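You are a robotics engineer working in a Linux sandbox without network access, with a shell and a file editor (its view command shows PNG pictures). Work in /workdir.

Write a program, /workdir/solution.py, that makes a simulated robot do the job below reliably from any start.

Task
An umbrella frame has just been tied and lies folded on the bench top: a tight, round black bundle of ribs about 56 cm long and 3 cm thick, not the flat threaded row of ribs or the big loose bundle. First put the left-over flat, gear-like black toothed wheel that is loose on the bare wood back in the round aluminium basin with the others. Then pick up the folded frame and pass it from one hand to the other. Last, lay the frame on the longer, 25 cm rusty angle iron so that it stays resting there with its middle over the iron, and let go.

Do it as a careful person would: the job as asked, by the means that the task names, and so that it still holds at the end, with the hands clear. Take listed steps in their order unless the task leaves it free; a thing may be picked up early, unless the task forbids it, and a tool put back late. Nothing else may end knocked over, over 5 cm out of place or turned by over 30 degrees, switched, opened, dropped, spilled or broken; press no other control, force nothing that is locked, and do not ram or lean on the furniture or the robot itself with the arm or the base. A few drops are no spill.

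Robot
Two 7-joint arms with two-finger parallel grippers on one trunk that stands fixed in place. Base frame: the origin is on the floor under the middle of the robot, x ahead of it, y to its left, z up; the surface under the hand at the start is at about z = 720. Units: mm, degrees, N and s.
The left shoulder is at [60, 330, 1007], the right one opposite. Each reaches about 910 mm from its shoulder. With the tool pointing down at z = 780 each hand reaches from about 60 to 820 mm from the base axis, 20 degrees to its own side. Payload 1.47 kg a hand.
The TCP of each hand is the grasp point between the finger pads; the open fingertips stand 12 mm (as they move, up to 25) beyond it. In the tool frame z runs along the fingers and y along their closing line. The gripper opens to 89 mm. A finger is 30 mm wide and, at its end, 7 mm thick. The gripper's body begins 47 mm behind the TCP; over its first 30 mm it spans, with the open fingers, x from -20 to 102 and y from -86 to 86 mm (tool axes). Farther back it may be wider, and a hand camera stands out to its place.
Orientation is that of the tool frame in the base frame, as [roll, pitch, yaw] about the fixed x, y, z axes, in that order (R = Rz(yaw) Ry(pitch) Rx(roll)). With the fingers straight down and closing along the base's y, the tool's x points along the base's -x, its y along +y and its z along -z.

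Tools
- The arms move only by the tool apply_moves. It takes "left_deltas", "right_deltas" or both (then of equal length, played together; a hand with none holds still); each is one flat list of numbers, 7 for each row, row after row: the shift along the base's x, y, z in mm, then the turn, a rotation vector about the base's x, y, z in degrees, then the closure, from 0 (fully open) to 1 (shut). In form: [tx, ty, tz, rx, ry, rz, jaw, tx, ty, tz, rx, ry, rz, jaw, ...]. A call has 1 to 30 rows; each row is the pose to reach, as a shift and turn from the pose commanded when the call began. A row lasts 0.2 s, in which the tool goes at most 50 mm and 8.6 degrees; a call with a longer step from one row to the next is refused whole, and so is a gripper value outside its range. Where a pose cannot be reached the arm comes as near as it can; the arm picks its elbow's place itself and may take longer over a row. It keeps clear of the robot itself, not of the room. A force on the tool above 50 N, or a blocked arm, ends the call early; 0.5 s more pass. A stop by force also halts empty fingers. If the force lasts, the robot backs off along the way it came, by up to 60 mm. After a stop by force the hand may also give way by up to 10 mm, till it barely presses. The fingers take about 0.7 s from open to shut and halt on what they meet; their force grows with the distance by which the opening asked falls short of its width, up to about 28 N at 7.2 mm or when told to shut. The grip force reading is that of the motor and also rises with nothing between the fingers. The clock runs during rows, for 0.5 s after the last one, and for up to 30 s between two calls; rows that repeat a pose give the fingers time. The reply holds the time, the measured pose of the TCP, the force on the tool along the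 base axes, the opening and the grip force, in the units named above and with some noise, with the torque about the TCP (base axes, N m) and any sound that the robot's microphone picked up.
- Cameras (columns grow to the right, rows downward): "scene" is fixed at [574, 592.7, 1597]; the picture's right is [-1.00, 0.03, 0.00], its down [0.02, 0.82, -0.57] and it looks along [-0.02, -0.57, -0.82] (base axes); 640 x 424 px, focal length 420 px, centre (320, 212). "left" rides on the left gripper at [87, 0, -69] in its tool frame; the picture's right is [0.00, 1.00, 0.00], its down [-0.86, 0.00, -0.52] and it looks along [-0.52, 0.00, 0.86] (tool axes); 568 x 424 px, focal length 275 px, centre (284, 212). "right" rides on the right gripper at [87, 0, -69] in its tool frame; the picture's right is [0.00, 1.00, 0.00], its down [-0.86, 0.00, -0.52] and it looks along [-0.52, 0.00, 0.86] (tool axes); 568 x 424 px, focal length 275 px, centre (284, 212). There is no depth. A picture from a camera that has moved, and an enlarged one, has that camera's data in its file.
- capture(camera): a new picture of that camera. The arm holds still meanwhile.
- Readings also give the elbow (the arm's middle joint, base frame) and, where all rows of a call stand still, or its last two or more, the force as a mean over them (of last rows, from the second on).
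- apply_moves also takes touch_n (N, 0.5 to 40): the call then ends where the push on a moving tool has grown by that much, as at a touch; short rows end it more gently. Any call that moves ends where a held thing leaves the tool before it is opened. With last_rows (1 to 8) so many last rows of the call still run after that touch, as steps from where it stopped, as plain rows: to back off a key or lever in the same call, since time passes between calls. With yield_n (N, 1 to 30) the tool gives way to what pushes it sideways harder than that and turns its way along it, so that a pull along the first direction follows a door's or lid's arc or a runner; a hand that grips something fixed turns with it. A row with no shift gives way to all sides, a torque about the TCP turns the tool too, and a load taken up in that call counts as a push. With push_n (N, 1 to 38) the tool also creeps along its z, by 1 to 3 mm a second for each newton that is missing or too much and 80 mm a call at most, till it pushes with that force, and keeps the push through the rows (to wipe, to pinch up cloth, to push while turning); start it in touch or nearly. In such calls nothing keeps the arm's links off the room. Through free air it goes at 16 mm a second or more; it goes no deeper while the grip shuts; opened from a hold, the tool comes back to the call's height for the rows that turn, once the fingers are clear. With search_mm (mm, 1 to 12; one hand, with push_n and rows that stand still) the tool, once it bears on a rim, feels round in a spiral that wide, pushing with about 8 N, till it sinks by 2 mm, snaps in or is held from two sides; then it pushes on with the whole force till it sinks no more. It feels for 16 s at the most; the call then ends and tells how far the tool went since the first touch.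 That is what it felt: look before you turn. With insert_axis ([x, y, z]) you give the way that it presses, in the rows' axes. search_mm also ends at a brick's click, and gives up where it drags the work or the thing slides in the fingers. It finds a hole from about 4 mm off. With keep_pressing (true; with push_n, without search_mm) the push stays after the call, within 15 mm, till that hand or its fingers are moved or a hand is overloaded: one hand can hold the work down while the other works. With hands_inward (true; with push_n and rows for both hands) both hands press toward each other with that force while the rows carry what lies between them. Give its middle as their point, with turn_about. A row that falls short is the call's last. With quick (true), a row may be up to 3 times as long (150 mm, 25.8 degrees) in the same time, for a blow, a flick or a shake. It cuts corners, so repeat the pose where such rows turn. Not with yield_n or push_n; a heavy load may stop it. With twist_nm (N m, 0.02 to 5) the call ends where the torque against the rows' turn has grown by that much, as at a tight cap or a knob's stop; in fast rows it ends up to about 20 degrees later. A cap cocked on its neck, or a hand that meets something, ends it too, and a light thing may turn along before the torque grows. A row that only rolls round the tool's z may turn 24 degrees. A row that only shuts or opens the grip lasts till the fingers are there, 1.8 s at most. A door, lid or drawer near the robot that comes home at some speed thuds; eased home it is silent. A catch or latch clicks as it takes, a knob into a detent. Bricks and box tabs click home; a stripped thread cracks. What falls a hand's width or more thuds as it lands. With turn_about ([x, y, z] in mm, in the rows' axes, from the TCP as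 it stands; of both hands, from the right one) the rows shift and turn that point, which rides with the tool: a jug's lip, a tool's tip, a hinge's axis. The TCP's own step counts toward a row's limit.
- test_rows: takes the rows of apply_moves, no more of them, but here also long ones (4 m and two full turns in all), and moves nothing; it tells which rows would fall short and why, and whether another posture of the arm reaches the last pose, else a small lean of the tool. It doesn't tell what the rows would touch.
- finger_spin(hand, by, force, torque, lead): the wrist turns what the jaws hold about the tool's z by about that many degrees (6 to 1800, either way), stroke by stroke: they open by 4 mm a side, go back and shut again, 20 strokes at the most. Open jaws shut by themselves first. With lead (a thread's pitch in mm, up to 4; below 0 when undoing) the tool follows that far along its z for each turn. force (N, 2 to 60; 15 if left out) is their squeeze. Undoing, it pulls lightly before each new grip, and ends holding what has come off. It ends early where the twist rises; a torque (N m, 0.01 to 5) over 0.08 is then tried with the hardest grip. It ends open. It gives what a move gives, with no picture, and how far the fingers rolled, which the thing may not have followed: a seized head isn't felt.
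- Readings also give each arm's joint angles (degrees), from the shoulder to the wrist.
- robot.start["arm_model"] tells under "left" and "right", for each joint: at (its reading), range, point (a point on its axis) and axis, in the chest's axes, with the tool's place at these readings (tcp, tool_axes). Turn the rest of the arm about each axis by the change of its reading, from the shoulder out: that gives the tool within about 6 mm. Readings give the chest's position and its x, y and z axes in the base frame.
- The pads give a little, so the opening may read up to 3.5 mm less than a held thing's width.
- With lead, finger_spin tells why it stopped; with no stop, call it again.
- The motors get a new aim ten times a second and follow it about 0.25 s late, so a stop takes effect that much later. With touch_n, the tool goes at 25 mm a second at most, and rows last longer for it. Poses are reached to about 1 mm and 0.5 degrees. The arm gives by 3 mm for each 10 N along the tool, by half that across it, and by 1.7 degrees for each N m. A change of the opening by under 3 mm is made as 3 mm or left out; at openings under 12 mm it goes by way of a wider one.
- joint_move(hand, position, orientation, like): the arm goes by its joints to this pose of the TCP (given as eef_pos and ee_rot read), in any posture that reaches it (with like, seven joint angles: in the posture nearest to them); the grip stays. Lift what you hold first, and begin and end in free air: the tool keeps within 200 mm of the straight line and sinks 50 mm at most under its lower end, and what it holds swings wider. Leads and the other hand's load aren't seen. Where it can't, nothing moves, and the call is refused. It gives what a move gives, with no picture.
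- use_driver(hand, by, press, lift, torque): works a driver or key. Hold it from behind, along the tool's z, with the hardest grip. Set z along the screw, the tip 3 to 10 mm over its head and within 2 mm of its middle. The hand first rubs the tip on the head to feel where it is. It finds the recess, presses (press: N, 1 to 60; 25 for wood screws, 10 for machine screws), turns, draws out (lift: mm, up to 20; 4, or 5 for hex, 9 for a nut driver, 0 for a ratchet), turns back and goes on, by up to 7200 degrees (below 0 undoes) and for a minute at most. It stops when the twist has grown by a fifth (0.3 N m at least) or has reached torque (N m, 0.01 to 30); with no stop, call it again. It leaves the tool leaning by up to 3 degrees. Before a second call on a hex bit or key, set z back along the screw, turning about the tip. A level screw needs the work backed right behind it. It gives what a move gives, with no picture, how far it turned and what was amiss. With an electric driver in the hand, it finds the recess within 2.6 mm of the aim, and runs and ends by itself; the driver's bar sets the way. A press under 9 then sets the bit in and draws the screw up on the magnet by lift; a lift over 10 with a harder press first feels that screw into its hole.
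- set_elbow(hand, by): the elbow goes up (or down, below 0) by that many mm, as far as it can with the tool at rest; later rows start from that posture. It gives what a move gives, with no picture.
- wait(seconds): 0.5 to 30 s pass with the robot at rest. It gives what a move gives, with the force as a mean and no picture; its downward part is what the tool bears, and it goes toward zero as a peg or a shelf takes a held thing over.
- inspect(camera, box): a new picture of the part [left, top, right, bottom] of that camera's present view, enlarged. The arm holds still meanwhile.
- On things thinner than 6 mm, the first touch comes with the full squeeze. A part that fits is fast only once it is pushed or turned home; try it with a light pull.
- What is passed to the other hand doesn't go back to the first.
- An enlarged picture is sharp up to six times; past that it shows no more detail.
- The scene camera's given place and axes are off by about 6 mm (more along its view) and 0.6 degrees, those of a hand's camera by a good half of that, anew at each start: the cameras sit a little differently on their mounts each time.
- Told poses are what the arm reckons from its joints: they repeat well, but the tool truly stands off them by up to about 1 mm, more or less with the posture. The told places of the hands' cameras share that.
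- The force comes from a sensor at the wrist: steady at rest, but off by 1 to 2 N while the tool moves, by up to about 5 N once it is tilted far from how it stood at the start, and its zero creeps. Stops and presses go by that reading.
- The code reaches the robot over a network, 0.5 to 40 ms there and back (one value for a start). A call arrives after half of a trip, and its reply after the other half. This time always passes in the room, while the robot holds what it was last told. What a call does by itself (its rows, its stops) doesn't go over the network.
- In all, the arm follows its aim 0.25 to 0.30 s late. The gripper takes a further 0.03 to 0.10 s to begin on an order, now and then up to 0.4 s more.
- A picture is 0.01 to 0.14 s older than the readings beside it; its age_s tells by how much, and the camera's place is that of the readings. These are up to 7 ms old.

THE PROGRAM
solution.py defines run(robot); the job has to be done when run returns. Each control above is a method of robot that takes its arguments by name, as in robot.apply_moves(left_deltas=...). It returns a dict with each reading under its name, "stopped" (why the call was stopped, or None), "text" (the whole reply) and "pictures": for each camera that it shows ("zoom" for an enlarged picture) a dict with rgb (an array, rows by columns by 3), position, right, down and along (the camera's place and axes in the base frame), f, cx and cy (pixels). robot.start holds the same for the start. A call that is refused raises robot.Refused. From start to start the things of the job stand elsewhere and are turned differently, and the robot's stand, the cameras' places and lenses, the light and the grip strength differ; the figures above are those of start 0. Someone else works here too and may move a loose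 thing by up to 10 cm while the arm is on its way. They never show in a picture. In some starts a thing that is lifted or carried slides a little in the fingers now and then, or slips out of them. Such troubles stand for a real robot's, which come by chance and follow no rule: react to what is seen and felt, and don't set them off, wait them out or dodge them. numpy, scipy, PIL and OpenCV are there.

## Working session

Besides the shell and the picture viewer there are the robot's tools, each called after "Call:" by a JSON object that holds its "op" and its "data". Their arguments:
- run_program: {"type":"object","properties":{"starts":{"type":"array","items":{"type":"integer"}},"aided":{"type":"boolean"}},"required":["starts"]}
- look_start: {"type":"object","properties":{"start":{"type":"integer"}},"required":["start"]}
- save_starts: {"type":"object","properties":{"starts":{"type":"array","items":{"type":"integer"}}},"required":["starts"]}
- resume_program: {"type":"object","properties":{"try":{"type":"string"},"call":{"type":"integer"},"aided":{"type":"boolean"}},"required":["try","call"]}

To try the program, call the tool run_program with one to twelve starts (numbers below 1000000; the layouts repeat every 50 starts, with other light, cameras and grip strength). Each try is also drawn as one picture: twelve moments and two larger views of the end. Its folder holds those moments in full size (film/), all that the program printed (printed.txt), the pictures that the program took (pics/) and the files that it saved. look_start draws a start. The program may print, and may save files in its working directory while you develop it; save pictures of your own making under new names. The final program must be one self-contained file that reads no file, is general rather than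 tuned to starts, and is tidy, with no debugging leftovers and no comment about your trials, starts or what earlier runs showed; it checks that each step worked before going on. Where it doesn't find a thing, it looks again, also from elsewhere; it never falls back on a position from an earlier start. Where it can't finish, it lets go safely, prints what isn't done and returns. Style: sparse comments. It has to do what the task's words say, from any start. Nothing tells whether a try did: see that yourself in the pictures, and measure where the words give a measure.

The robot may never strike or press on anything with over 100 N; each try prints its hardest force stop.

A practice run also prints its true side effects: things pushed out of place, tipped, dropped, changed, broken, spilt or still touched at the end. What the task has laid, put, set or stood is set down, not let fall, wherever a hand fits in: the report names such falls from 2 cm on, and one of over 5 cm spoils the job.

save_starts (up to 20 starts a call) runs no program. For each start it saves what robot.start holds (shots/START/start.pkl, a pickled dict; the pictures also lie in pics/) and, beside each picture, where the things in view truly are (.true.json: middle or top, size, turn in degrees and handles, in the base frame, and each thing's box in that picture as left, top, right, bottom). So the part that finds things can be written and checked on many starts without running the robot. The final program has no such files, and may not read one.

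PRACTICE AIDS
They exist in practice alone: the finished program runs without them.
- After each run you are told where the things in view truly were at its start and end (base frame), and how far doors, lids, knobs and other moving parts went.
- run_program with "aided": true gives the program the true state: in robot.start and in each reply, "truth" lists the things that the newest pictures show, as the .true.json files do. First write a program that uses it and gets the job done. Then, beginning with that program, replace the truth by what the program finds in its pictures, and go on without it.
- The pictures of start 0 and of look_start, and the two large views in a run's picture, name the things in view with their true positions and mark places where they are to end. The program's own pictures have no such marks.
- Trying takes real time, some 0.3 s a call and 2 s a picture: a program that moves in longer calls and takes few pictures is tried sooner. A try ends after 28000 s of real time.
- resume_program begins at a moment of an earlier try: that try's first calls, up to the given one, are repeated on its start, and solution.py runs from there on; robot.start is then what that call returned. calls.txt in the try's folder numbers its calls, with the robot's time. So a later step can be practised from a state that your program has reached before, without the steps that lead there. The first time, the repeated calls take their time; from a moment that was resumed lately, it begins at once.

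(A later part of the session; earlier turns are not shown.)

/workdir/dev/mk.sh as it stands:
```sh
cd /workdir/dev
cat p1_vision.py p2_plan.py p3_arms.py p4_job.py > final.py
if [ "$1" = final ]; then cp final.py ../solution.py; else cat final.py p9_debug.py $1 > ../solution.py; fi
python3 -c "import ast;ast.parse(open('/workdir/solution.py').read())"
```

```bash
cd /workdir; cat dev/p2_plan.py dev/p3_arms.py dev/p9_debug.py dev/sm.py
```

```text
# ---------------------------------------------------------------- planning

SHOULDERS = {"left": np.array([60.0, 330.0, 1007.0]), "right": np.array([60.0, -330.0, 1007.0])}
SIDE = {"left": 1, "right": -1}
OTHER = {"left": "right", "right": "left"}
REACH = 626.0
WHEEL_OPENING, FRAME_OPENING = 46.0, 48.0
GRIP_OFFSET, GRIP_DEPTH = 70.0, 2.0
OVERHANG = 9.0
LEANS = (0, -8, 8, -16, 16, -23, 23, -30, 30)


def tool(yaw, pitch=0.0, roll=0.0):
    return Rotation.from_euler("xyz", [180 + roll, pitch, yaw], degrees=True).as_matrix()


def raised(pose, by):
    return Pose(pose.point + by * UP, pose.axes)


def stretch(hand, pose):
    """Distance from the shoulder to the wrist."""
    arm = pose.point - 247 * pose.axes[:, 2] - SHOULDERS[hand]
    along = arm @ pose.axes[:, 2]
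    return float(np.hypot(along, np.sqrt(max(arm @ arm - along ** 2, 0)) - 76))


def drawn_in(hand, pose, reach):
    inward = heading(bearing(SHOULDERS[hand] - pose.point))
    return Pose(pose.point + max(stretch(hand, pose) - reach, 0) * inward, pose.axes)


def twist(hand, pose):
    """Roughly the last joint's angle; its dead zone is where the camera side faces the shoulder."""
    return wrap(bearing(pose.axes[:, 0]) - bearing(pose.point - SHOULDERS[hand]))


def lookout(hand, place):
    """A pose at this place with the camera looking ahead, as far as the wrist allows."""
    point = np.array(place, float)
    outward = bearing(point - SHOULDERS[hand])
    return Pose(point, tool(outward - SIDE[hand] * min(180 + SIDE[hand] * outward, 160)))


def hand_outline(pose, opening):
    """Points on the underside of the fingers, the body and the camera."""
    tip, half = fingertip(opening), opening / 2
    points = [(x, side * y, z) for x in (-15, 0, 15) for side in (-1, 1)
              for y, z in ((half, tip), (half + 7, tip), (half + 14, tip - 18), (half + 28, -15), (half + 42, -47))]
    points += [(x, y, -47) for x in (60, 102) for y in (-20, 20)]
    return pose.point + np.array(points) @ pose.axes.T


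def frame_outline(rod):
    """Points on the frame's underside, with a margin."""
    stations = np.linspace(-FRAME_HALF - 12, FRAME_HALF + 12, 40)[:, None]
    side = heading(bearing(rod.axis) + 90)
    return np.vstack([rod.middle + stations * rod.axis + across * side for across in (-20, 0, 20)]) - FRAME_R * UP


def lowest_tip(pose, opening):
    corners = [(x, side * (opening / 2 + 3), fingertip(opening)) for x in (-15, 15) for side in (-1, 1)]
    return float((pose.point + np.array(corners) @ pose.axes.T)[:, 2].min())


def to_tool(rod, pose):
    axis = rod.axis @ pose.axes
    return Rod((rod.middle - pose.point) @ pose.axes, -axis if axis[0] > 0 else axis)


def from_tool(grip, pose):
    return Rod(pose.point + pose.axes @ grip.middle, pose.axes @ grip.axis)


def holding_pose(grip, rod, roll=0.0):
    """The hand's pose that puts a held frame at rod, whose axis points from the hand to the middle."""
    own = unit(np.cross([0, 0, 1], -grip.axis))
    level = Rotation.from_rotvec(rod.axis * roll, degrees=True).apply(unit(np.cross(UP, rod.axis)))
    axes = (np.array([rod.axis, level, np.cross(rod.axis, level)]).T
            @ np.array([grip.axis, own, np.cross(grip.axis, own)]))
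    return Pose(rod.middle - axes @ grip.middle, axes)


def gripping_pose(rod, offset, pitch=0.0, roll=0.0):
    """The hand's pose round the frame, offset from its middle against its axis, clear of the bench."""
    axis = heading(180, 0) @ Rotation.from_euler("y", pitch, degrees=True).as_matrix()
    pose = holding_pose(Rod(np.array([0, 0, GRIP_DEPTH]) + offset * axis, axis), rod, roll)
    short = BENCH + 2 - min(lowest_tip(pose, width) for width in (2 * FRAME_R, FRAME_OPENING))
    return Pose(pose.point + max(short, 0) / pose.axes[2, 2] * pose.axes[:, 2], pose.axes)


class Bench:
    """What stands on the bench, as heights with sloping skirts."""

    CELL, SLOPE, CLUTTER = 4.0, 2.0, 55.0

    def __init__(self):
        self.points = plane(0, self.CELL)
        self.flat = np.zeros(self.points.shape[:2], bool)
        self.clutter, self.front = None, None
        self.basin = self.frame = self.iron = None

    def chart(self, views, wheel=None):
        for view in views:
            self.flat |= view.bare(self.points)
        for rod, half, radius in ((self.frame, FRAME_HALF, 28), (self.iron, IRON_HALF, 46)):
            if rod is not None:
                self.flat |= rod_distance(self.points, rod, half) < radius
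        if wheel is not None:
            self.flat |= flat_distance(self.points, wheel) < 24
        flat = cv2.morphologyEx(self.flat.astype(np.uint8), cv2.MORPH_CLOSE, np.ones((2, 2), np.uint8))
        first = int(np.argmax(flat.sum(axis=1) * self.CELL > 300))
        self.front = self.points[first, 0, 0]
        flat[:first + 2] = 1
        gap = cv2.distanceTransform(flat, cv2.DIST_L2, 5) * self.CELL
        self.clutter = np.maximum(self.CLUTTER - 1.5 * self.SLOPE * gap, 0)

    def solids(self):
        """The corners of the basin, the frame and the iron."""
        circle = np.array([heading(angle) for angle in range(0, 360, 10)])
        solids = [np.vstack([self.basin + BASIN_R * circle, self.basin + (BASIN_R - 35) * circle - BASIN_H * UP])]
        for rod, half, section in ((self.frame, FRAME_HALF, (FRAME_R + 2) * circle[:, :2]),
                                   (self.iron, IRON_HALF, [(0, 2), (-30, -IRON_H), (30, -IRON_H)])):
            if rod is not None:
                across = np.array(section) @ [heading(bearing(rod.axis) + 90), UP]
                solids.append(np.vstack([rod.middle + end * rod.axis + across for end in (-half - 3, half + 3)]))
        return solids

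    def height(self, points, frame=True, iron=True):
        cells = np.rint((points[:, :2] - [AREA[0], AREA[2]]) / self.CELL).astype(int)
        heights = [self.clutter[tuple(cells.clip(0, np.array(self.clutter.shape) - 1).T)],
                   np.where(points[:, 0] < self.front, 25.0, 0.0)]
        shapes = [(300, flat_distance(points, shoulder) - 85, 10) for shoulder in SHOULDERS.values()]
        shapes += [(300, points[:, 0] - 80, 10), (BASIN_H + 8, flat_distance(points, self.basin) - BASIN_R, 3)]
        if frame and self.frame is not None:
            rise = (points[:, :2] - self.frame.middle[:2]) @ self.frame.axis[:2] * self.frame.axis[2]
            top = self.frame.middle[2] + rise + FRAME_R - BENCH
            shapes.append((top, rod_distance(points, self.frame, FRAME_HALF) - FRAME_R, 3.5))
        if iron and self.iron is not None:
            shapes.append((IRON_H + 2, rod_distance(points, self.iron, IRON_HALF), 1))
        heights += [top - slope * np.maximum(distance, 0) for top, distance, slope in shapes]
        return BENCH + np.max(heights, axis=0)

    def intrusion(self, points, **things):
        depth = np.maximum(self.height(points, **things) - points[:, 2], 0)
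        return float(depth.max() + 2 * depth.mean())


def strain(hand, pose):
    """A cost for poses near the end of the arm's reach or of the wrist's turn, or under the other arm."""
    far = max(stretch(hand, pose), stretch(hand, raised(pose, 60))) - REACH
    across = max(380 - flat_distance(pose.point, SHOULDERS[OTHER[hand]]), 0)
    turned = max(abs(twist(hand, pose)) - 150, 0)
    return (max(far + 25, 0) / 25) ** 2 + 2 * max(far, 0) + (turned / 12) ** 2 + (across / 40) ** 2


def pinch_pose(point, yaw, pitch, aside=0.0):
    """The fingers round a wheel that rests at this point; leaning fingers take it with their lower corners."""
    pose = Pose(point, tool(yaw, pitch))
    corner = np.sign(pitch) * np.interp(abs(pitch), [0, 16, 30], [0, 7, 10])
    tip = (aside + corner) * heading(yaw) + fingertip(2 * WHEEL_R) * pose.axes[:, 2]
    return Pose(point - tip * [1, 1, 0] + (point[2] + 1.5 - lowest_tip(pose, 2 * WHEEL_R)) * UP, pose.axes)


def wheel_grasps(bench, hand, wheel):
    """(cost, pose) for ways to pinch the wheel; the hand leans only so that both tips stay level."""
    options = []
    for yaw in range(-180, 180, 10):
        for pitch, aside in [(pitch, 0) for pitch in LEANS] + [(0, aside) for aside in (-8, -5, 5, 8)]:
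            pose = pinch_pose(np.array([wheel[0], wheel[1], BENCH]), yaw, pitch, aside)
            cost = strain(hand, pose) + (pitch / 14) ** 2 + (pitch / 23) ** 4 + (aside / 6) ** 2
            options.append((cost + bench.intrusion(hand_outline(pose, WHEEL_OPENING)) / 2, pose))
    return options


def basin_poses(bench, hand):
    """(cost, pose) for ways to set the wheel on the heap."""
    options = []
    inward = heading(bearing(SHOULDERS[hand] - bench.basin))
    for off_centre in (0, 35, 65, 90):
        spot = np.array([*bench.basin[:2], BENCH + HEAP_H]) + off_centre * inward
        for yaw in range(-180, 180, 10):
            for pitch in LEANS:
                pose = pinch_pose(spot, yaw, pitch)
                options.append((strain(hand, pose) + (pitch / 14) ** 2 + (off_centre / 55) ** 2, pose))
    return options


def relay_poses(bench, hand):
    """(cost, pose) for ways to set the wheel on a free spot that the other hand reaches too."""
    options = []
    for spot in plane(0, 30, (400, 650, -200, 100)).reshape(-1, 3):
        poses = {either: pinch_pose(spot, bearing(spot - SHOULDERS[either]) + 90, 0) for either in SIDE}
        cost = sum(strain(either, pose) + bench.intrusion(hand_outline(pose, 89)) for either, pose in poses.items())
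        options.append((cost, poses[hand]))
    return options


def frame_grasps(bench, hand, passing):
    """(cost, pose) for ways to take the frame where it lies."""
    options = []
    for sign in (-1, 1):
        rod = Rod(bench.frame.middle, sign * bench.frame.axis)
        for offset in GRIP_OFFSET + np.array([0, -15, 15, 35, 60, 90]):
            for pitch in (0, 8, 16):
                for roll in (0, -8, 8, -16, 16):
                    pose = gripping_pose(rod, offset, pitch, roll)
                    cost = strain(hand, pose) + ((offset - GRIP_OFFSET) / 22) ** 2 + (pitch / 8) ** 2 + (roll / 8) ** 2
                    cost += bench.intrusion(hand_outline(pose, FRAME_OPENING), frame=False) / 3
                    if passing:
                        cost += 2 * (1 + SIDE[hand] * rod.axis[1])
                    options.append((cost, pose))
    return options


def watching_poses(hand, rod, working):
    """(cost, pose) for places from which a free hand sees the frame from the side, well off the working arm."""
    options = []
    shoulder = SHOULDERS[OTHER[hand]]
    arm = Rod((shoulder + working) / 2, working - shoulder)
    for point in plane(360, 50, (300, 700, -550, 400)).reshape(-1, 3):
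        if rod_distance(point, arm, flat_distance(shoulder, working) / 2) < 300 or (point - working)[1] * SIDE[hand] < 100:
            continue
        sight = rod.middle - point
        aslant = abs(np.cross(rod.axis, sight)[2])
        for swing in (-25, 0, 25):
            for pitch in (0, 10, 20):
                pose = Pose(point, tool(bearing(-sight) + swing, pitch))
                cost = np.linalg.norm(sight) / 100 - min(aslant, 300) / 60 + abs(swing) / 25
                options.append((cost + strain(hand, pose) + ((66 + elevation(sight) - pitch) / 15) ** 2, pose))
    return options


def resting_rod(iron, shift, skew, way):
    """The frame across the ridge, its middle just on the side whose end lies on the bench; axis uphill."""
    rise = np.degrees(np.arcsin(IRON_H / (FRAME_HALF + OVERHANG - 10)))
    axis = heading(bearing(iron.axis) + 90 * way + skew, rise)
    return Rod(iron.middle + shift * iron.axis + FRAME_R * UP - OVERHANG * axis, axis)


def lay_options(bench, hand, grip):
    """(cost, pose, (shift, skew, way), sign, roll) for ways to lay the held frame across the iron."""
    options = []
    for shift in (0, -25, 25, -50, 50):
        for skew in range(-50, 51, 5):
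            for way in (-1, 1):
                rod = resting_rod(bench.iron, shift, skew, way)
                belly = frame_outline(rod)
                cost = (skew / 25) ** 2 + (skew / 42) ** 6 + (shift / 25) ** 2
                cost += bench.intrusion(belly + 2 * UP, frame=False, iron=False) / 4
                cost += 50 * (belly[0, 0] < bench.front + 20)
                for sign in (-1, 1):
                    for roll in (0, -8, 8, -16, 16):
                        pose = holding_pose(grip, Rod(rod.middle, sign * rod.axis), roll)
                        effort = strain(hand, pose) + (roll / 9) ** 2
                        if cost + effort < 30:
                            effort += bench.intrusion(hand_outline(pose, 40) - 2 * UP, frame=False) / 3
                        options.append((cost + effort, pose, (shift, skew, way), sign, roll))
    return options


# ---------------------------------------------------------------- moving

TRAVEL = BENCH + 170


def aloft(hand, pose):
    return drawn_in(hand, raised(pose, max(TRAVEL - pose.point[2], 0)), REACH - 10)


class Arms:
    def __init__(self, robot):
        self.robot = robot
        self.state = dict(robot.start)
        self.jaw = {hand: 1 - min(self.width(hand) / 89, 1) for hand in SIDE}
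        self.first_poses = {hand: self.pose(hand) for hand in SIDE}
        self.wood = {}

    def look(self, camera):
        picture = self.robot.capture(camera=camera)["pictures"][camera]
        view = View(picture, (*self.pose(camera), self.width(camera)) if camera in SIDE else None, self.wood.get(camera))
        self.wood[camera] = view.wood
        return view

    def pose(self, hand):
        axes = Rotation.from_euler("xyz", self.state[hand + "_ee_rot"], degrees=True).as_matrix()
        return Pose(np.array(self.state[hand + "_eef_pos"], float), axes)

    def width(self, hand):
        return self.state[hand + "_grip_width"]

    def is_at(self, hand, goal):
        pose = self.pose(hand)
        turn = Rotation.from_matrix(pose.axes @ goal.axes.T).magnitude()
        return np.linalg.norm(pose.point - goal.point) < 4 and np.degrees(turn) < 2.5

    def posture(self, hand, pose):
        """Joint angles for the pose with the elbow upright, or None if there are none."""
        model = self.robot.start["arm_model"][hand]
        centres, axes = np.array(model["point"]) + self.robot.start["chest position"], np.array(model["axis"])

        def misfit(angles):
            point, frame = self.first_poses[hand]
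            turns = Rotation.from_rotvec(axes * (angles - model["at"])[:, None], degrees=True).as_matrix()
            for centre, turn in zip(centres[::-1], turns[::-1]):
                point, frame = centre + turn @ (point - centre), turn @ frame
            return [*(point - pose.point), *200 * (frame - pose.axes).ravel(), angles[2] / 20]

        low, high = np.array(model["range"]).T + [[3], [-3]]
        seed = [-SIDE[hand] * bearing(pose.point - SHOULDERS[hand]), 20, 0, 100, 0, 60, SIDE[hand] * twist(hand, pose)]
        fit = least_squares(misfit, np.clip(seed, low + 1, high - 1), bounds=(low, high), max_nfev=40)
        return [float(angle) for angle in fit.x] if np.linalg.norm(fit.fun) < 2 else None

    def yaw(self, hand):
        """The tool's yaw, counted on through full turns as the last joint has it."""
        pose = self.pose(hand)
        guess = bearing(pose.point - SHOULDERS[hand]) + SIDE[hand] * self.state[hand + "_joint angles"][6]
        return guess + wrap(bearing(pose.axes[:, 0]) - guess)

    @staticmethod
    def yaw_for(hand, pose, start):
        """The pose's yaw within the wrist's range; in the dead zone, on the side nearer to start."""
        centre, angle = bearing(pose.point - SHOULDERS[hand]), twist(hand, pose)
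        return min((centre + angle + turn for turn in (-360, 0, 360) if abs(angle + turn) <= 188),
                   key=lambda yaw: abs(yaw - start))

    def turn_to(self, hand, pose):
        return abs(self.yaw_for(hand, pose, self.yaw(hand)) - self.yaw(hand))

    def path(self, hand, goals, step, turn):
        """Poses a row apart through the goals, eased at both ends of each leg."""
        here, yaw, poses = self.pose(hand), self.yaw(hand), []
        for goal in goals:
            angles = []
            for pose, pose_yaw in ((here, yaw), (goal, self.yaw_for(hand, goal, yaw))):
                roll, pitch, _ = Rotation.from_matrix(pose.axes).as_euler("xyz", degrees=True)
                angles.append(np.array([pose_yaw, pitch, wrap(roll - 180)]))
            change = angles[1] - angles[0]
            rows = max(np.linalg.norm(goal.point - here.point) / step, np.abs(change).sum() / turn)
            speeds = np.ones(int(np.ceil(rows)) + 1)
            speeds[[0, -1]] = 0.5
            reach = max(REACH - 10, stretch(hand, here), stretch(hand, goal))
            for part in np.cumsum(speeds) / speeds.sum():
                pose = Pose(here.point + part * (goal.point - here.point), tool(*(angles[0] + part * change)))
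                poses.append(drawn_in(hand, pose, reach))
            here, yaw = goal, angles[1][0]
        return poses

    def rows(self, hand, poses):
        here, rows, last = self.pose(hand), [], np.zeros(3)
        for pose in poses:
            turn = Rotation.from_matrix(pose.axes @ here.axes.T).as_rotvec(degrees=True)
            if np.linalg.norm(turn - last) > 180:
                turn = turn - 360 * unit(turn)
            rows += [*(pose.point - here.point), *turn, self.jaw[hand]]
            last = turn
        return {hand + "_deltas": [float(value) for value in rows]}

    def can_follow(self, hand, poses):
        reply = self.robot.test_rows(**self.rows(hand, poses[::-int(np.ceil(len(poses) / 30))][::-1]))
        return not any("fall short" in key for key in reply)

    def follow(self, hand, poses, **limits):
        """False if the hand was stopped or fell short."""
        for first in range(0, len(poses), 30):
            self.state.update(self.robot.apply_moves(**self.rows(hand, poses[first:first + 30]), **limits))
            if self.state["stopped"] or not self.is_at(hand, poses[first:first + 30][-1]):
                return False
        return True

    def move(self, hand, *goals, opening=None, step=36.0, turn=7.0):
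        if opening is not None:
            self.jaw[hand] = 1 - opening / 89
        return self.follow(hand, self.path(hand, goals, step, turn))

    def draw_back(self, hand, by, opening=None):
        here = self.pose(hand)
        self.move(hand, Pose(here.point - by * here.axes[:, 2], here.axes), opening=opening, step=10)

    def feel(self, hand, goal, force, step=4.0):
        """Goes slowly toward the goal and stops at a touch."""
        self.follow(hand, self.path(hand, [goal], step, 2), touch_n=force)

    def set_fingers(self, hand, opening):
        self.jaw[hand] = 1 - opening / 89
        self.state.update(self.robot.apply_moves(**{hand + "_deltas": [0, 0, 0, 0, 0, 0, self.jaw[hand]] * 3}))

    def swing(self, hand, goal, opening=None):
        """Goes clear of the bench, then by the joints to a goal in free air, with the elbow upright."""
        here = self.pose(hand)
        if here.point[2] < TRAVEL - 5:
            self.move(hand, aloft(hand, here))
        angles = self.posture(hand, goal)
        orientation = Rotation.from_matrix(goal.axes).as_euler("xyz", degrees=True)
        try:
            self.state.update(self.robot.joint_move(hand=hand, position=goal.point.tolist(),
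                                                    orientation=orientation.tolist(), **{"like": angles} if angles else {}))
        except self.robot.Refused:
            return self.move(hand, goal, opening=opening)
        if opening is not None and abs(self.width(hand) - opening) > 3:
            self.set_fingers(hand, opening)
        return self.is_at(hand, goal)

    def hover(self, hand, goal, opening=None):
        here, over = self.pose(hand), []
        if flat_distance(here.point, goal.point) > 120 or self.turn_to(hand, goal) > 30:
            self.swing(hand, aloft(hand, goal))
        elif flat_distance(here.point, goal.point) > 20:
            over = [raised(pose, max(BENCH + 115 - pose.point[2], 0)) for pose in (here, goal)]
        return self.move(hand, *over, goal, opening=opening)

    def choose(self, hand, options, route=None):
        """The cheapest of (cost, pose, ...) that the arm can take, along route(option) if that is given."""
        options = sorted(options, key=lambda option: option[0])[:400]
        options.sort(key=lambda option: option[0] + self.turn_to(hand, option[1]) / 200)
        refused = []
        for option in options:
            pose = option[1]
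            if any(abs(twist(hand, pose) - twist(hand, other)) < 8 and pose.axes[:, 2] @ other.axes[:, 2] > 0.995
                   and flat_distance(pose.point, other.point) < 20 for other in refused):
                continue
            if self.can_follow(hand, route(option)) if route else self.posture(hand, pose):
                return option
            refused.append(pose)
            if len(refused) == 20:
                break
        return None


# ---- debugging wrapper (dev only)
import functools, traceback, sys
np.set_printoptions(precision=1, suppress=True, linewidth=200)
_T={}; _LOG=[]
def _p(*a): _LOG.append(' '.join(str(x) for x in a).replace('array',''))
def _tf():
    t=_T.get('folded umbrella frame')
    return t and (t['centre'],t['yaw'],t['tilt'],t['foot_top_z'])
def _fmt(v):
    if isinstance(v,Rod): return 'Rod(%s y%.1f e%.1f)'%(v.middle,bearing(v.axis),elevation(v.axis))
    if isinstance(v,Pose): return 'Pose(%s %s)'%(v.point,Rotation.from_matrix(v.axes).as_euler('xyz',degrees=True).round())
    if isinstance(v,(tuple,list)): return '('+' '.join(_fmt(x) for x in v)+')'
    if isinstance(v,float): return '%.2f'%v
    if isinstance(v,View): return 'view'
    if callable(v): return 'fn'
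    return str(v)
class _Spy:
    def __init__(s,r): s._r=r; s.start=r.start; s.Refused=r.Refused; s.n=0; s.clock=0
    def __getattr__(s,name):
        f=getattr(s._r,name)
        def call(**kw):
            s.n+=1
            try: r=f(**kw)
            except s.Refused as e: _p('   REFUSED',name,e); raise
            s.clock=r.get('clock',s.clock)
            if name=='capture':
                for t in r.get('truth',[]): _T[t['name']]=t
            if r.get('stopped'): _p('   #%d stop'%s.n,('touch' if 'as much as was asked' in r['stopped'] else r['stopped'][:160]),r.get('left_eef_pos'),r.get('right_eef_pos'),r.get('left_grip_width'),r.get('right_grip_width'))
            for k in r:
                if 'short' in k or 'reach' in k or 'sound' in k or 'heard' in k: _p('   #%d'%s.n,name,k,str(r[k])[:150])
            return r
        return call
def _trace(cls,name,extra=None):
    f=getattr(cls,name)
    @functools.wraps(f)
    def g(self,*a,**k):
        r=f(self,*a,**k)
        _p('#%d t%.0f'%(_S.n,_S.clock),name,_fmt([x for x in a if not isinstance(x,list)]),'->',_fmt(r),extra(self,*a) if extra else '')
        return r
    setattr(cls,name,g)
_trace(Arms,'choose'); _trace(Arms,'set_fingers',lambda a,h,*_:a.width(h))
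_trace(Arms,'hover',lambda a,h,*_:np.array(a.state[h+'_joint angles']).round())
_trace(Job,'carry',lambda j,h,*_:(np.array(j.arms.state[h+'_joint angles']).round(),j.arms.width(h)))
_sw=Arms.swing
def _swing(self,hand,goal,opening=None):
    r=_sw(self,hand,goal,opening)
    if not r or abs(self.state[hand+'_joint angles'][2])>25: _p('#%d'%_S.n,'swing',hand,_fmt(goal),r,np.array(self.state[hand+'_joint angles']).round())
    return r
Arms.swing=_swing
_trace(Job,'survey',lambda j,*a:_fmt(('wheel',j.wheel,'basin',j.bench.basin,'frame',j.bench.frame,'iron',j.bench.iron,'front',j.bench.front)))
_trace(Job,'sight_wheel',lambda j,*a:(j.wheel,_T.get('fallen notch',{}).get('centre')))
for _n in ('take_wheel','set_wheel_down','pass_frame','lay_frame','put_down'): _trace(Job,_n)
_trace(Job,'take_frame',lambda j,*a:_fmt((j.bench.frame,j.grip,_tf())))
_trace(Job,'measure_grip',lambda j,h,*a:_fmt((j.grip,_tf())))
for _n in ('frame_rests',):
    if hasattr(Job,_n): _trace(Job,_n,lambda j,*a:_fmt((j.bench.frame,j.bench.iron,_tf())))
_run=run
def run(robot):
    global _S
    _S=_Spy(robot)
    try: _run(_S)
    except Exception: _p(traceback.format_exc()); print(traceback.format_exc()[-600:])
    f,i,w,b=(_T.get(n) for n in ('folded umbrella frame','angle iron rest','fallen notch','aluminium basin'))
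    if f and i:
        d=np.array(f['centre'])-i['centre']
        m='END across %.1f along %.1f z %.0f skew %.0f tilt %s'%(d@heading(i['yaw']+90),d@heading(i['yaw']),f['centre'][2],wrap(2*(f['yaw']-i['yaw']-90))/2,f['tilt'])+(' wheel r %.0f z %.0f'%(flat_distance(w['centre'],b['centre']),w['centre'][2]) if w and b else '')
        _p(m); print(m)
    open('log.txt','w').write('\n'.join(_LOG)+'\n')
import sys,glob,re
# summary of the notable events in a batch
for d in sorted(glob.glob(f'/workdir/runs/{sys.argv[1]}_start*'),key=lambda p:int(p.split('start')[1])):
    L=open(d+'/log.txt').read().splitlines()
    n=lambda k:sum(k in l for l in L)
    print(d.split('/')[-1],'surveys',n(' survey '),'wheel tries',n('sight_wheel'),'takes',n(' take_frame'),'measures',n('measure_grip'),'|',L[-1][:90] if L[-1].startswith('END') else '')
    for l in L:
        if any(k in l for k in ('REFUSED','left the tool','heard','reach','short',' swing ','Traceback','Error')) or ('stop ' in l and 'touch' not in l) or ('-> False' in l) or ('choose' in l and '-> None' in l): print('     ',l.strip()[:190])
```

```bash
cd /workdir; cat dev/p1_vision.py
```

```text
"""Put the loose wheel in the basin, hand the folded frame over and lay it across the angle iron."""
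from collections import namedtuple

import cv2
import numpy as np
from scipy.optimize import least_squares, minimize
from scipy.spatial.transform import Rotation

BENCH = 720.0
WHEEL_R, WHEEL_H = 12.0, 13.0
BASIN_R, BASIN_H, HEAP_H = 160.0, 60.0, 48.0
FRAME_HALF, FRAME_R = 280.0, 13.0
IRON_HALF, IRON_H = 120.5, 28.0
AREA = (140.0, 1160.0, -860.0, 660.0)
UP = np.array([0.0, 0.0, 1.0])

Rod = namedtuple("Rod", "middle axis")
Pose = namedtuple("Pose", "point axes")
Sighting = namedtuple("Sighting", "rod length has_end")


class Failure(Exception):
    pass


def unit(v):
    return v / np.linalg.norm(v)


def heading(yaw, rise=0.0):
    yaw, rise = np.radians([yaw, rise])
    return np.array([np.cos(yaw) * np.cos(rise), np.sin(yaw) * np.cos(rise), np.sin(rise)])


def bearing(v):
    return float(np.degrees(np.arctan2(v[1], v[0])))


def elevation(v):
    return float(np.degrees(np.arcsin(np.clip(unit(v)[2], -1, 1))))


def wrap(angle):
    return (angle + 180.0) % 360.0 - 180.0


def flat_distance(a, b):
    return np.linalg.norm(np.asarray(a)[..., :2] - np.asarray(b)[..., :2], axis=-1)


def rod_distance(points, rod, half):
    """Distance in plan from points to a rod's centre line."""
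    offset = np.asarray(points)[..., :2] - rod.middle[:2]
    way = unit(rod.axis[:2])
    along = np.clip(offset @ way, -half, half)
    return np.linalg.norm(offset - along[..., None] * way, axis=-1)


def fingertip(opening):
    """How far the fingertips stand beyond the TCP; they swing on 55 mm links."""
    return np.sqrt(55.0 ** 2 - (opening / 2 - 9.0) ** 2) - 30.0


# ---------------------------------------------------------------- seeing

def plane(height, cell, area=AREA):
    x, y = np.meshgrid(np.arange(area[0], area[1], cell), np.arange(area[2], area[3], cell), indexing="ij")
    return np.dstack([x, y, np.full(x.shape, BENCH + height)])


def around(point, reach):
    return point[0] - reach, point[0] + reach, point[1] - reach, point[1] + reach


def ring(inner, outer):
    n = int(np.ceil(outer))
    r = np.hypot(*np.mgrid[-n:n + 1, -n:n + 1])
    return ((r >= inner) & (r <= outer)).astype(np.float32)


def mean_under(kernel, value, weight, least):
    """Weighted mean under a sliding kernel; it fades where less than `least` of the kernel is seen."""
    kernel = kernel / kernel.sum()
    total, seen = (cv2.filter2D(m.astype(np.float32), -1, kernel, borderType=cv2.BORDER_CONSTANT)
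                   for m in (value * weight, weight))
    return total / np.maximum(seen, least)


def peak(score):
    return np.unravel_index(np.argmax(score), score.shape)


class View:
    """A picture as maps: tone is 1 on wood, about 0.5 on rusty iron and 0 on black or grey things."""

    WOOD_WARMTH = 0.55

    def __init__(self, picture, hand=None, wood=None):
        self.position = np.asarray(picture["position"], float)
        self.axes = np.array([picture["right"], picture["down"], picture["along"]], float)
        self.f, self.centre = picture["f"], np.array([picture["cx"], picture["cy"]]) - 0.5
        self.error = 3.0 if hand else 12.0
        rgb = cv2.GaussianBlur(picture["rgb"].astype(np.float32), (0, 0), 0.8) + 4.0
        self.clear = np.ones(rgb.shape[:2], np.float32)
        if hand:
            self.hide_fingers(*hand)
        warmth = np.log(rgb[..., 0] / rgb[..., 2])
        redness = np.log(rgb[..., 0] / rgb[..., 1])
        light = rgb.mean(axis=2)
        self.wood = wood or self.wood_colour(warmth, redness, light)
        self.tone = 1 + (warmth - self.wood[0]) / self.WOOD_WARMTH
        self.redness = redness - self.wood[1]
        self.light = light / self.wood[2]
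        self.colour = (np.abs(self.tone) * self.light).astype(np.float32)

    def wood_colour(self, warmth, redness, light):
        points = plane(0, 8, (300, 850, -550, 100))
        seen = self.sample(self.clear, points) > 0.99
        warmth, redness, light = (self.sample(m, points)[seen] for m in (warmth, redness, light))
        warm = warmth > np.percentile(warmth, 85) - 0.2
        pale = warm & (light >= np.percentile(light[warm], 70))
        return tuple(float(np.median(m[pale])) for m in (warmth, redness, light))

    def hide_fingers(self, tcp, axes, opening):
        tip = fingertip(opening) + 3
        for side in (-1, 1):
            corners = [(x, side * (opening / 2 + y), z) for x in (-18, 18)
                       for y, z in ((-2, tip), (10, tip), (-2, -45), (45, -45))]
            outline = cv2.convexHull(self.pixels(tcp + np.array(corners) @ axes.T).astype(np.int32))
            cv2.fillConvexPoly(self.clear, outline, 0.0)

    def pixels(self, points):
        local = (points - self.position) @ self.axes.T
        pixels = self.centre + self.f * local[..., :2] / np.maximum(local[..., 2:], 1e-3)
        return np.clip(pixels, -9000, 9000).astype(np.float32)

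    def sample(self, image, points):
        pixels = self.pixels(points)
        return cv2.remap(image, pixels[..., 0], pixels[..., 1], cv2.INTER_LINEAR)

    def thin_black(self, points, cell):
        """How fully narrow black things cover the coloured ground, and where that can be told."""
        seen = self.sample(self.clear, points) > 0.99
        colour = self.sample(self.colour, points) * seen
        disc = ring(0, 24 / cell).astype(np.uint8)
        ground = cv2.morphologyEx(cv2.blur(colour, (3, 3)), cv2.MORPH_CLOSE, disc)
        known = seen & (ground > 0.2 * self.sample(self.light, points).clip(0.6, None))
        cover = np.clip((1 - colour / np.maximum(ground, 1e-3) - 0.15) / 0.65, 0, 1)
        return cover * known, known.astype(np.float32)

    def bare(self, points):
        """Where the top is plainly bare: pale or red-stained wood, or blue cloth."""
        tone, redness, light = (self.sample(m, points) for m in (self.tone, self.redness, self.light))
        wood = (tone > 0.68) & (tone < 1.6) & (redness > -0.1) & ((light > 0.5) | (redness > 0.05))
        cloth = (tone < -0.6) & (light > 0.3)
        steep = flat_distance(points, self.position) < 1.6 * (self.position[2] - BENCH)
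        return (wood | cloth) & steep & (self.sample(self.clear, points) > 0.99)

    def behind(self, solids, points, cell):
        """The cells of a level plane that convex solids, given by their corners, hide from this camera."""
        hidden = np.zeros(points.shape[:2], np.uint8)
        for corners in solids:
            rays = corners - self.position
            cast = self.position + rays * (points[0, 0, 2] - self.position[2]) / np.minimum(rays[:, 2:], -5)
            cells = np.rint((cast - points[0, 0])[:, 1::-1] / cell).astype(np.int32)
            cv2.fillConvexPoly(hidden, cv2.convexHull(cells), 1)
        return hidden > 0

    def iron_evidence(self):
        """+1 on what looks like rusty iron, -1 on wood, 0 on whatever may hide either."""
        tone = cv2.GaussianBlur(self.tone, (0, 0), 0.8)
        evidence = np.interp(tone, [0.12, 0.28, 0.6, 0.82], [0, 1, 1, -1])
        return (evidence * self.clear * (self.light > 0.25)).astype(np.float32)


def best_bar(value, cell, length, width, margin, contrast):
    """Score, cell and yaw of the bar-shaped patch of a plan map that stands out most from its margin."""
    reach = int((length / 2 + 60) / cell)
    x, y = np.mgrid[-reach:reach + 1, -reach:reach + 1] * cell
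    best = (-np.inf, None, None)
    for yaw in np.arange(0, 180, 3.0):
        c, s, _ = heading(yaw)
        beyond, beside = np.abs(x * c + y * s) - length / 2, np.abs(y * c - x * s) - width / 2
        inside = (beyond <= 0) & (beside <= 0)
        flanks = (beyond <= 0) & (beside >= margin[0]) & (beside <= margin[1])
        ends = (beside <= 0) & (beyond >= margin[0]) & (beyond <= 2 * margin[1])
        kernel = inside / inside.sum() - contrast[0] * flanks / flanks.sum() - contrast[1] * ends / ends.sum()
        score = cv2.filter2D(value.astype(np.float32), -1, kernel.astype(np.float32), borderType=cv2.BORDER_CONSTANT)
        at = peak(score)
        if score[at] > best[0]:
            best = (float(score[at]), at, yaw)
    return best


def find_basin(views):
    """The middle of the bright rim round the dark heap."""
    cell = 4.0
    points = plane(BASIN_H, cell)
    rim, heap = ring(148 / cell, 158 / cell), ring(0, 115 / cell)
    total, count = 0, 0
    for view in views:
        seen = view.sample(view.clear, points)
        grey = np.abs(view.sample(view.tone, points)) < 0.45
        light = view.sample(view.light, points)
        total = total + np.stack([grey & (light > 0.75), grey & (light < 0.6)]) * seen
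        count = count + seen
    shares, seen = total / np.maximum(count, 1e-3), np.minimum(count, 1)
    score = mean_under(rim, shares[0], seen, 0.5) * mean_under(heap, shares[1], seen, 0.5)
    at = peak(score)
    return points[at] if score[at] > 0.3 else None


def find_wheels(view, solids, area=AREA, cell=2.0):
    """Wheel-sized black discs with bare wood round them, as (score, middle), the best first."""
    points = plane(WHEEL_H / 2, cell, area)
    cover, known = view.thin_black(points, cell)
    seen = (view.sample(view.clear, points) > 0.99) & ~view.behind(solids, points, cell)
    disc, halo = ring(0, 11 / cell), ring(19 / cell, 28 / cell)
    tone = view.sample(view.tone, points)
    open_ground = known * (1 - cover) * (tone > 0.3) * (tone < 1.35)
    score = mean_under(disc, cover, seen, 0.9) * mean_under(halo, open_ground, seen, 0.5) ** 2
    found = []
    for _ in range(4):
        at = peak(score)
        if score[at] < 0.3:
            break
        middle = points[at]
        for _ in range(3):
            weight = cover * seen * (flat_distance(points, middle) < 18)
            middle = np.tensordot(weight, points, 2) / weight.sum()
        found.append((float(score[at]), middle))
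        score[flat_distance(points, middle) < 40] = 0
    return found


def find_iron(views, near=None):
    """The angle iron's ridge, from a fit of its two faces to the pictures."""
    cell = 4.0
    area = AREA if near is None else around(near, 280)
    points = plane(IRON_H / 3, cell, area)
    maps = [view.iron_evidence() for view in views]
    evidence = np.array([view.sample(m, points) for view, m in zip(views, maps)])
    evidence = evidence.sum(axis=0) / np.maximum(np.abs(evidence).sum(axis=0), 1)
    score, at, yaw = best_bar(evidence, cell, 2 * IRON_HALF, 44, (16, 28), (0.25, 0.25))
    if score < (1.1 if near is None else 0.7):
        return None
    along, across = np.meshgrid(np.linspace(-IRON_HALF, IRON_HALF, 121), np.linspace(-27.5, 27.5, 28))

    def misfit(pose):
        axis, side = heading(pose[2]), heading(pose[2] + 90)
        middle = np.array([pose[0], pose[1], BENCH + IRON_H])
        faces = middle + along[..., None] * axis + across[..., None] * side - np.abs(across)[..., None] * UP
        normals = np.sign(across)[..., None] * side + UP
        total = 0.0
        for view, image in zip(views, maps):
            sight = view.position - middle
            facing = np.maximum(normals @ unit(sight), 0)
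            total -= (view.sample(image, faces) * facing).mean() * 1e6 / (sight @ sight) / view.error
        return total

    pose = np.array([*points[at][:2], yaw])
    for step in (8.0, 3.0):
        simplex = np.vstack([pose, pose + np.diag([step, step, step / 3])])
        pose = minimize(misfit, pose, method="Nelder-Mead",
                        options={"initial_simplex": simplex, "xatol": 0.1, "fatol": 1e-3}).x
    return Rod(np.array([pose[0], pose[1], BENCH + IRON_H]), heading(pose[2]))


def trace_frame(view, guess, leeway):
    """Two points on the frame's line in one picture, and those of its ends that show."""
    cell = 2.0
    side = unit(np.cross(guess.axis, guess.middle - view.position))
    along, across = np.arange(-440, 441, cell), np.arange(-leeway - 50, leeway + 51, cell)

    def strip(shift, slope, across):
        offsets = across[None, :] + shift + slope * along[:, None]
        return guess.middle + along[:, None, None] * guess.axis + offsets[..., None] * side

    cover, _ = view.thin_black(strip(0, 0, across), cell)
    bars = cv2.filter2D(cover.astype(np.float32), -1, np.float32([[-1] * 4 + [0] * 4 + [1] * 9 + [0] * 4 + [-1] * 4]) / 9)
    rows = np.flatnonzero(np.abs(along) <= FRAME_HALF)
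    shift, slope = np.meshgrid(np.arange(-leeway, leeway + 1, cell), np.arange(-leeway, leeway + 1, 4.0) / FRAME_HALF)
    columns = np.rint((shift[..., None] + slope[..., None] * along[rows] - across[0]) / cell).astype(int)
    at = peak(bars[rows, columns.clip(0, len(across) - 1)].sum(axis=-1))
    shift, slope = shift[at], slope[at]
    across = np.arange(-50, 51, cell)
    core, flanks = np.abs(across) <= 18, (np.abs(across) > 20) & (np.abs(across) < 30)
    for _ in range(2):
        cover, known = view.thin_black(strip(shift, slope, across), cell)
        width = cover[:, core].sum(axis=1) * cell
        visible = known[:, np.abs(across) <= 20].min(axis=1) > 0
        solid = visible & (width > 13) & (cover[:, flanks].mean(axis=1) < 0.25)
        if solid.sum() * cell < 70:
            return None
        centres = (cover[solid][:, core] @ across[core]) * cell / width[solid]
        more_slope, more_shift = np.polyfit(along[solid], centres, 1)
        shift, slope = shift + more_shift, slope + more_slope
    section = np.median(cover[solid], axis=0)
    if (section > section.max() / 2).sum() * cell > 2.4 * FRAME_R:
        return None
    line = strip(shift, slope, np.zeros(1))[:, 0]
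    filled = cv2.blur(cover[:, np.abs(across) <= 4].mean(axis=1, keepdims=True), (1, 3))[:, 0] > 0.4
    ends = {}
    for sign in (-1, 1):
        order = np.arange(len(along))[::sign]
        for k in range(len(along) - 10, len(along) // 2 + 40, -1):
            inner, outer = order[k - 35:k + 1], order[k + 1:k + 9]
            if filled[order[k]] and solid[inner].mean() > 0.55 and not filled[outer].any():
                if visible[order[k - 10:k + 9]].all():
                    ends[sign] = line[order[k]] + sign * guess.axis * cell / 2
                break
    return line[np.flatnonzero(solid)[[0, -1]]], ends


def fit_frame(views, guess, prior, leeway=40):
    """The frame in space from its traces; prior(rod) gives scaled residuals of what else is known."""
    rod = guess
    for _ in range(2):
        traces = [(view, trace_frame(view, rod, leeway)) for view in views]
        traces = [(view, *trace) for view, trace in traces if trace]
        if not traces:
            return None

        def residuals(p):
            trial = Rod(p[:3], heading(p[3], p[4]))
            out = [*prior(trial), *(trial.middle - guess.middle) / 300]
            for view, line, ends in traces:
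                normal = unit(np.cross(trial.axis, trial.middle - view.position))
                out += [(point - trial.middle) @ normal / view.error for point in line]
                for sign, point in ends.items():
                    end = trial.middle + sign * FRAME_HALF * trial.axis - view.position
                    out.append(end @ np.cross(normal, unit(point - view.position)) / (1.5 * view.error))
            return out

        p = least_squares(residuals, [*rod.middle, bearing(rod.axis), elevation(rod.axis)],
                          loss="soft_l1", x_scale=[1, 1, 1, 0.2, 0.2]).x
        rod, leeway = Rod(p[:3], heading(p[3], p[4])), 24
    return Sighting(rod, sum(np.linalg.norm(line[1] - line[0]) for _, line, _ in traces),
                    any(ends for _, _, ends in traces))


def over_ridge(rod, iron):
    """Where the rod crosses the iron's ridge in plan: the distances from the middle of each, or None."""
    ways = np.array([rod.axis[:2], -iron.axis[:2]]).T
    if abs(np.linalg.det(ways)) < 0.1:
        return None
    on_rod, on_iron = np.linalg.solve(ways, (iron.middle - rod.middle)[:2])
    return (on_rod, on_iron) if abs(on_rod) < FRAME_HALF and abs(on_iron) < IRON_HALF else None


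def find_frame(views, iron):
    """The frame where it lies: flat on the bench, across the iron or propped on something else."""
    def end_down(rod):
        return [(rod.middle[2] - FRAME_HALF * abs(rod.axis[2]) - BENCH - FRAME_R) / 2]

    def flat(rod):
        return end_down(rod) + [rod.axis[2] * FRAME_HALF]

    def on_ridge(rod):
        normal = unit(np.cross(rod.axis, iron.axis))
        return end_down(rod) + [((rod.middle - iron.middle) @ normal * np.sign(normal[2]) - FRAME_R) / 2]

    cell = 4.0
    points = plane(2 * FRAME_R, cell)
    sightings = []
    for view in views:
        score, at, yaw = best_bar(view.thin_black(points, cell)[0], cell, 2 * FRAME_HALF, 18, (8, 17), (1, 0))
        sighting = fit_frame(views, Rod(points[at], heading(yaw)), end_down) if score > 0.25 else None
        if sighting and sighting.has_end and sighting.length > 350 and abs(elevation(sighting.rod.axis)) < 16:
            sightings.append(sighting)
    if not sightings:
        return None
    rod = max(sightings, key=lambda found: found.length).rod
    if iron is not None and over_ridge(rod, iron):
        prior = on_ridge
    else:
        prior = flat if abs(elevation(rod.axis)) < 5 else end_down
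    sighting = fit_frame(views, rod, prior, leeway=24)
    return sighting.rod if sighting else rod
```

```bash
cd /workdir; ls runs/012_start8 runs/012_start8/pics runs/012_start8/film; cat runs/012_start8/log.txt | cut -c1-260 | head -60; cat runs/012_start8/printed.txt | tail -30
```

```text
runs/012_start8:
calls.txt
film
film.png
log.txt
pics
printed.txt
solution.py

runs/012_start8/film:
00_0s.png
01_14s.png
02_20s.png
03_28s.png
04_40s.png
05_56s.png
06_63s.png
07_75s.png
08_88s.png
09_102s.png
10_110s.png
11_122s.png

runs/012_start8/pics:
000_left.json
000_left.png
000_right.json
000_right.png
000_scene.json
000_scene.png
003_left.json
003_left.png
004_right.json
004_right.png
008_left.json
008_left.png
009_right.json
009_right.png
014_left.json
014_left.png
023_left.json
023_left.png
024_scene.json
024_scene.png
034_left.json
034_left.png
035_right.json
035_right.png
039_left.json
039_left.png
040_right.json
040_right.png
046_left.json
046_left.png
047_right.json
047_right.png
054_right.json
054_right.png
069_left.json
069_left.png
070_right.json
070_right.png
073_left.json
073_left.png
083_left.json
083_left.png
084_right.json
084_right.png
087_left.json
087_left.png
088_right.json
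088_right.png
#8 t8 survey (fn) -> True (wheel [824.9 108.  726.5] basin [648. 292. 780.] frame Rod([ 493.4 -120.9  732.3] y90.2 e0.0) iron Rod([ 646.1 -206.3  748. ] y35.8 e0.0) front 304.00)
#9 t14 choose (left) -> (8.26 Pose([822.5 107.5 750.6] [-180.   30. -170.])) 
#11 t18 hover (left Pose([822.5 107.5 795.6] [-180.   30. -170.]) 46.00) -> True [  20.   63.   -2.   58.  -24.   35. -134.]
#12 t18 sight_wheel (left) -> True (([817.6, 101.6, 726.5]), [822.0, 105.0, 726.0])
#15 t23 set_fingers (left 0) -> None 23.6
#16 t24 take_wheel (left) -> True 
   #17 test_rows every row is in reach 
#17 t24 choose (left fn) -> (0.00 Pose([648.  292.  794.4] [ 180.    0. -150.])) 
   #21 stop touch [648.1, 292.5, 790.2] [320.4, -519.3, 1050.2] 23.6 88.7
#22 t34 set_fingers (left 40) -> None 39.6
#24 t37 put_down (left) -> True 
#24 t37 set_wheel_down (left) -> True 
#33 t46 survey (fn) -> True (wheel None basin [648. 292. 780.] frame Rod([ 493.5 -121.   732.4] y90.3 e0.0) iron Rod([ 646.1 -206.   748. ] y35.8 e0.0) front 304.00)
#33 t46 choose (left) -> (0.00 Pose([493.2 -51.  746.9] [180.  -0.  90.])) 
#33 t46 choose (right) -> (1.17 Pose([ 300. -300. 1080.] [ 180.   10. -137.])) 
#36 t64 hover (left Pose([493.2 -51.  791.9] [180.  -0.  90.]) 48.00) -> True [ 43.  33.  -2. 102.   1.  45. 131.]
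#41 t70 set_fingers (left 0) -> None 25.9
#41 t70 take_frame (left True) -> True (Rod([ 489.1 -114.2  732.4] y89.9 e0.0) Rod([-63.2  -0.   14.6] y-180.0 e-0.1) ((490.00 -120.00 733.00) -90.00 0 (720.00 746.00)))
#42 t72 carry (left Rod([ 489.4 -114.2  795. ] y-90.0 e0.0)) -> True (([ 43.,  31.,  -2., 102.,   1.,  47., 130.]), 25.9)
#42 t72 choose (right) -> (0.74 Pose([ 300. -300. 1080.] [ 180.   20. -136.])) 
#44 t73 measure_grip (left view) -> Rod([ 489.6 -114.3  796.9] y-90.1 e-0.7) (Rod([-63.3   0.   13.1] y180.0 e0.7) ((490.00 -120.00 796.00) -90.00 1 (783.00 810.00)))
#48 t82 set_fingers (right 0) -> None 25.6
#49 t83 set_fingers (left 60.00) -> None 59.9
#50 t86 pass_frame (left) -> True 
   #51 test_rows every row is in reach 
#51 t86 choose (right fn) -> (0.05 Pose([ 685.7 -260.9  770.4] [180.  -6. -54.]) (0 0 -1) -1 0) 
#51 t86 choose (left) -> (1.98 Pose([ 600.  150. 1080.] [180.  20.  97.])) 
#53 t89 set_fingers (left 89) -> None 88.7
#54 t95 carry (right Rod([ 640.8 -198.7  795.1] y125.8 e-5.8) 0) -> True (([  4.,  37.,   5.,  88., -10.,  54.,  68.]), 25.6)
#56 t95 measure_grip (right view) -> Rod([ 641.1 -198.6  832.6] y125.7 e-5.3) (Rod([-77.3   0.   -0.1] y180.0 e-0.1) ((644.00 -203.00 829.00) -54.00 6 (785.00 873.00)))
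   #58 stop touch [600.1, 150.4, 1079.9] [676.0, -262.0, 770.0] 88.7 25.6
#59 t100 measure_grip (right view) -> Rod([ 634.7 -204.3  765.2] y125.6 e-5.8) (Rod([-71.1   0.   -1.9] y-180.0 e0.4) ((634.00 -204.00 760.00) -54.00 6 (719.00 802.00)))
#60 t102 set_fingers (right 40) -> None 40.0
#61 t104 lay_frame (right) -> None 
#64 t112 set_fingers (right 89) -> None 88.7
#71 t122 survey (fn) -> True (wheel None basin [648. 292. 780.] frame Rod([ 643.1 -201.8  744.8] y128.5 e0.9) iron Rod([ 646.1 -206.   748. ] y35.8 e0.0) front 304.00)
#71 t122 frame_rests () -> True (Rod([ 643.1 -201.8  744.8] y128.5 e0.9) Rod([ 646.1 -206.   748. ] y35.8 e0.0) ((634.00 -204.00 760.00) -54.00 6 (719.00 802.00)))
END across 7.9 along -4.1 z 760 skew 0 tilt 6 wheel r 10 z 766
END across 7.9 along -4.1 z 760 skew 0 tilt 6 wheel r 10 z 766
```

```bash
cd /workdir; cut -c1-150 runs/012_start8/calls.txt | head -40; cat dev/e_rel.py; cat > dev/e_none.py <<'E'
def _run(robot):
    robot.wait(seconds=1.0)
E
sh dev/mk.sh e_none.py
```

```text
1 1.8 s joint_move
2 3.3 s joint_move
3 3.3 s capture
4 3.4 s capture
5 5.5 s joint_move
6 7.9 s joint_move
7 7.9 s capture
8 8.0 s capture
9 14.0 s joint_move
10 16.4 s joint_move
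11 17.9 s apply_moves
12 17.9 s capture
13 19.7 s apply_moves
14 21.6 s apply_moves
15 23.1 s apply_moves
16 24.3 s apply_moves
17 24.4 s test_rows
18 28.3 s apply_moves
19 28.3 s capture
20 28.3 s capture
21 32.7 s apply_moves
22 34.0 s apply_moves
23 35.2 s apply_moves
24 36.7 s apply_moves
25 38.9 s joint_move
26 40.0 s apply_moves
27 41.7 s joint_move
28 41.7 s capture
29 41.7 s capture
30 43.9 s joint_move
31 45.6 s joint_move
32 45.6 s capture
33 45.6 s capture
34 56.0 s joint_move
35 63.2 s joint_move
36 64.5 s apply_moves
37 64.5 s capture
38 64.5 s capture
39 65.7 s apply_moves
40 68.1 s apply_moves


def _run(robot):
    arms = Arms(robot)
    h='right'
    arms.jaw[h]=1
    goal=Pose(np.array([597.3,197.3,798.1+35]),tool(50,-16))
    r=arms.route(h,goal,BENCH+115)
    _p(_fmt(r)); ps=arms.path(h,r,30,7.5); _p(len(ps),_fmt(ps))
    _p(arms.move(h,*r,step=30)); _p(arms.state['text'])
```

Call:
{"op": "resume_program", "data": {"try": "012_start8", "call": 24, "aided": true}}

```text
start 8: the program ran to its end; ended at 38 s after 1 calls; force stops 0; side effects: spilled 3 ml or g; something was spilt; picture: runs/013_start8/film.png
truly, at the start (base frame, mm): fallen notch middle [822.0, 105.0, 726.0], turned -81.0 degrees; aluminium basin middle [650.0, 298.0, 750.0], turned -90.0 degrees; folded umbrella frame middle [490.0, -120.0, 733.0], turned -90.0 degrees; angle iron rest middle [642.0, -208.0, 734.0], turned 36.0 degrees; threaded umbrella rib middle [387.0, 222.0, 722.0], turned 95.0 degrees; threaded umbrella rib middle [382.0, 221.0, 722.0], turned 95.0 degrees; threaded umbrella rib middle [377.0, 221.0, 722.0], turned 95.0 degrees; threaded umbrella rib middle [372.0, 221.0, 722.0], turned 95.0 degrees; threaded umbrella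 rib middle [368.0, 220.0, 722.0], turned 95.0 degrees; threaded umbrella rib middle [363.0, 220.0, 722.0], turned 95.0 degrees; threaded umbrella rib middle [358.0, 219.0, 722.0], turned 95.0 degrees; threaded umbrella rib middle [353.0, 219.0, 722.0], turned 95.0 degrees; stretcher middle [375.0, 365.0, 724.0], turned to -0.0 degrees (shut 0.0, open 165.0); yellow long-shanked nippers middle [475.0, 376.0, 725.0], turned -107.0 degrees; stretcher middle [370.0, 365.0, 724.0], turned to -0.0 degrees (shut 0.0, open 165.0); stretcher middle [365.0, 365.0, 724.0], turned to -0.0 degrees (shut 0.0, open 165.0)
truly, at the end (base frame, mm): fallen notch middle [646.0, 289.0, 766.0], turned -66.0 degrees; aluminium basin middle [650.0, 298.0, 750.0], turned -90.0 degrees; folded umbrella frame middle [490.0, -120.0, 733.0], turned -90.0 degrees; angle iron rest middle [642.0, -208.0, 734.0], turned 36.0 degrees; yellow long-shanked nippers middle [475.0, 376.0, 725.0], turned -107.0 degrees; handle of the yellow long-shanked nippers middle [445.0, 381.0, 725.0], turned to 15.0 degrees (shut 0.0, open 15.0); notch in the heap middle [730.0, 547.0, 726.0], turned -90.0 degrees; threaded umbrella rib middle [387.0, 222.0, 722.0], turned 95.0 degrees; threaded umbrella rib middle [382.0, 221.0, 722.0], turned 95.0 degrees; clear rivet box middle [474.0, 514.0, 732.0], turned -98.0 degrees; threaded umbrella rib middle [377.0, 221.0, 722.0], turned 95.0 degrees; grey-green phone middle [805.0, 534.0, 738.0], turned -79.0 degrees; stretcher middle [375.0, 365.0, 724.0], turned to -0.0 degrees (shut 0.0, open 165.0); threaded umbrella rib middle [372.0, 221.0, 722.0], turned 95.0 degrees; stretcher middle [370.0, 365.0, 724.0], turned to -0.0 degrees (shut 0.0, open 165.0); threaded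 umbrella rib middle [368.0, 220.0, 722.0], turned 95.0 degrees
truly, parts that move: stretcher turns from 0 (shut) to 165 (open) degrees: -0 at the start, -0 to -0 on the way, -0 at the end; stretcher turns from 0 (shut) to 165 (open) degrees: -0 at the start, -0 to -0 on the way, -0 at the end; stretcher turns from 0 (shut) to 165 (open) degrees: -0 at the start, -0 to -0 on the way, -0 at the end; handle of the yellow long-shanked nippers turns from 0 (shut) to 15 (open) degrees: 15 at the start, 15 to 15 on the way, 15 at the end
```

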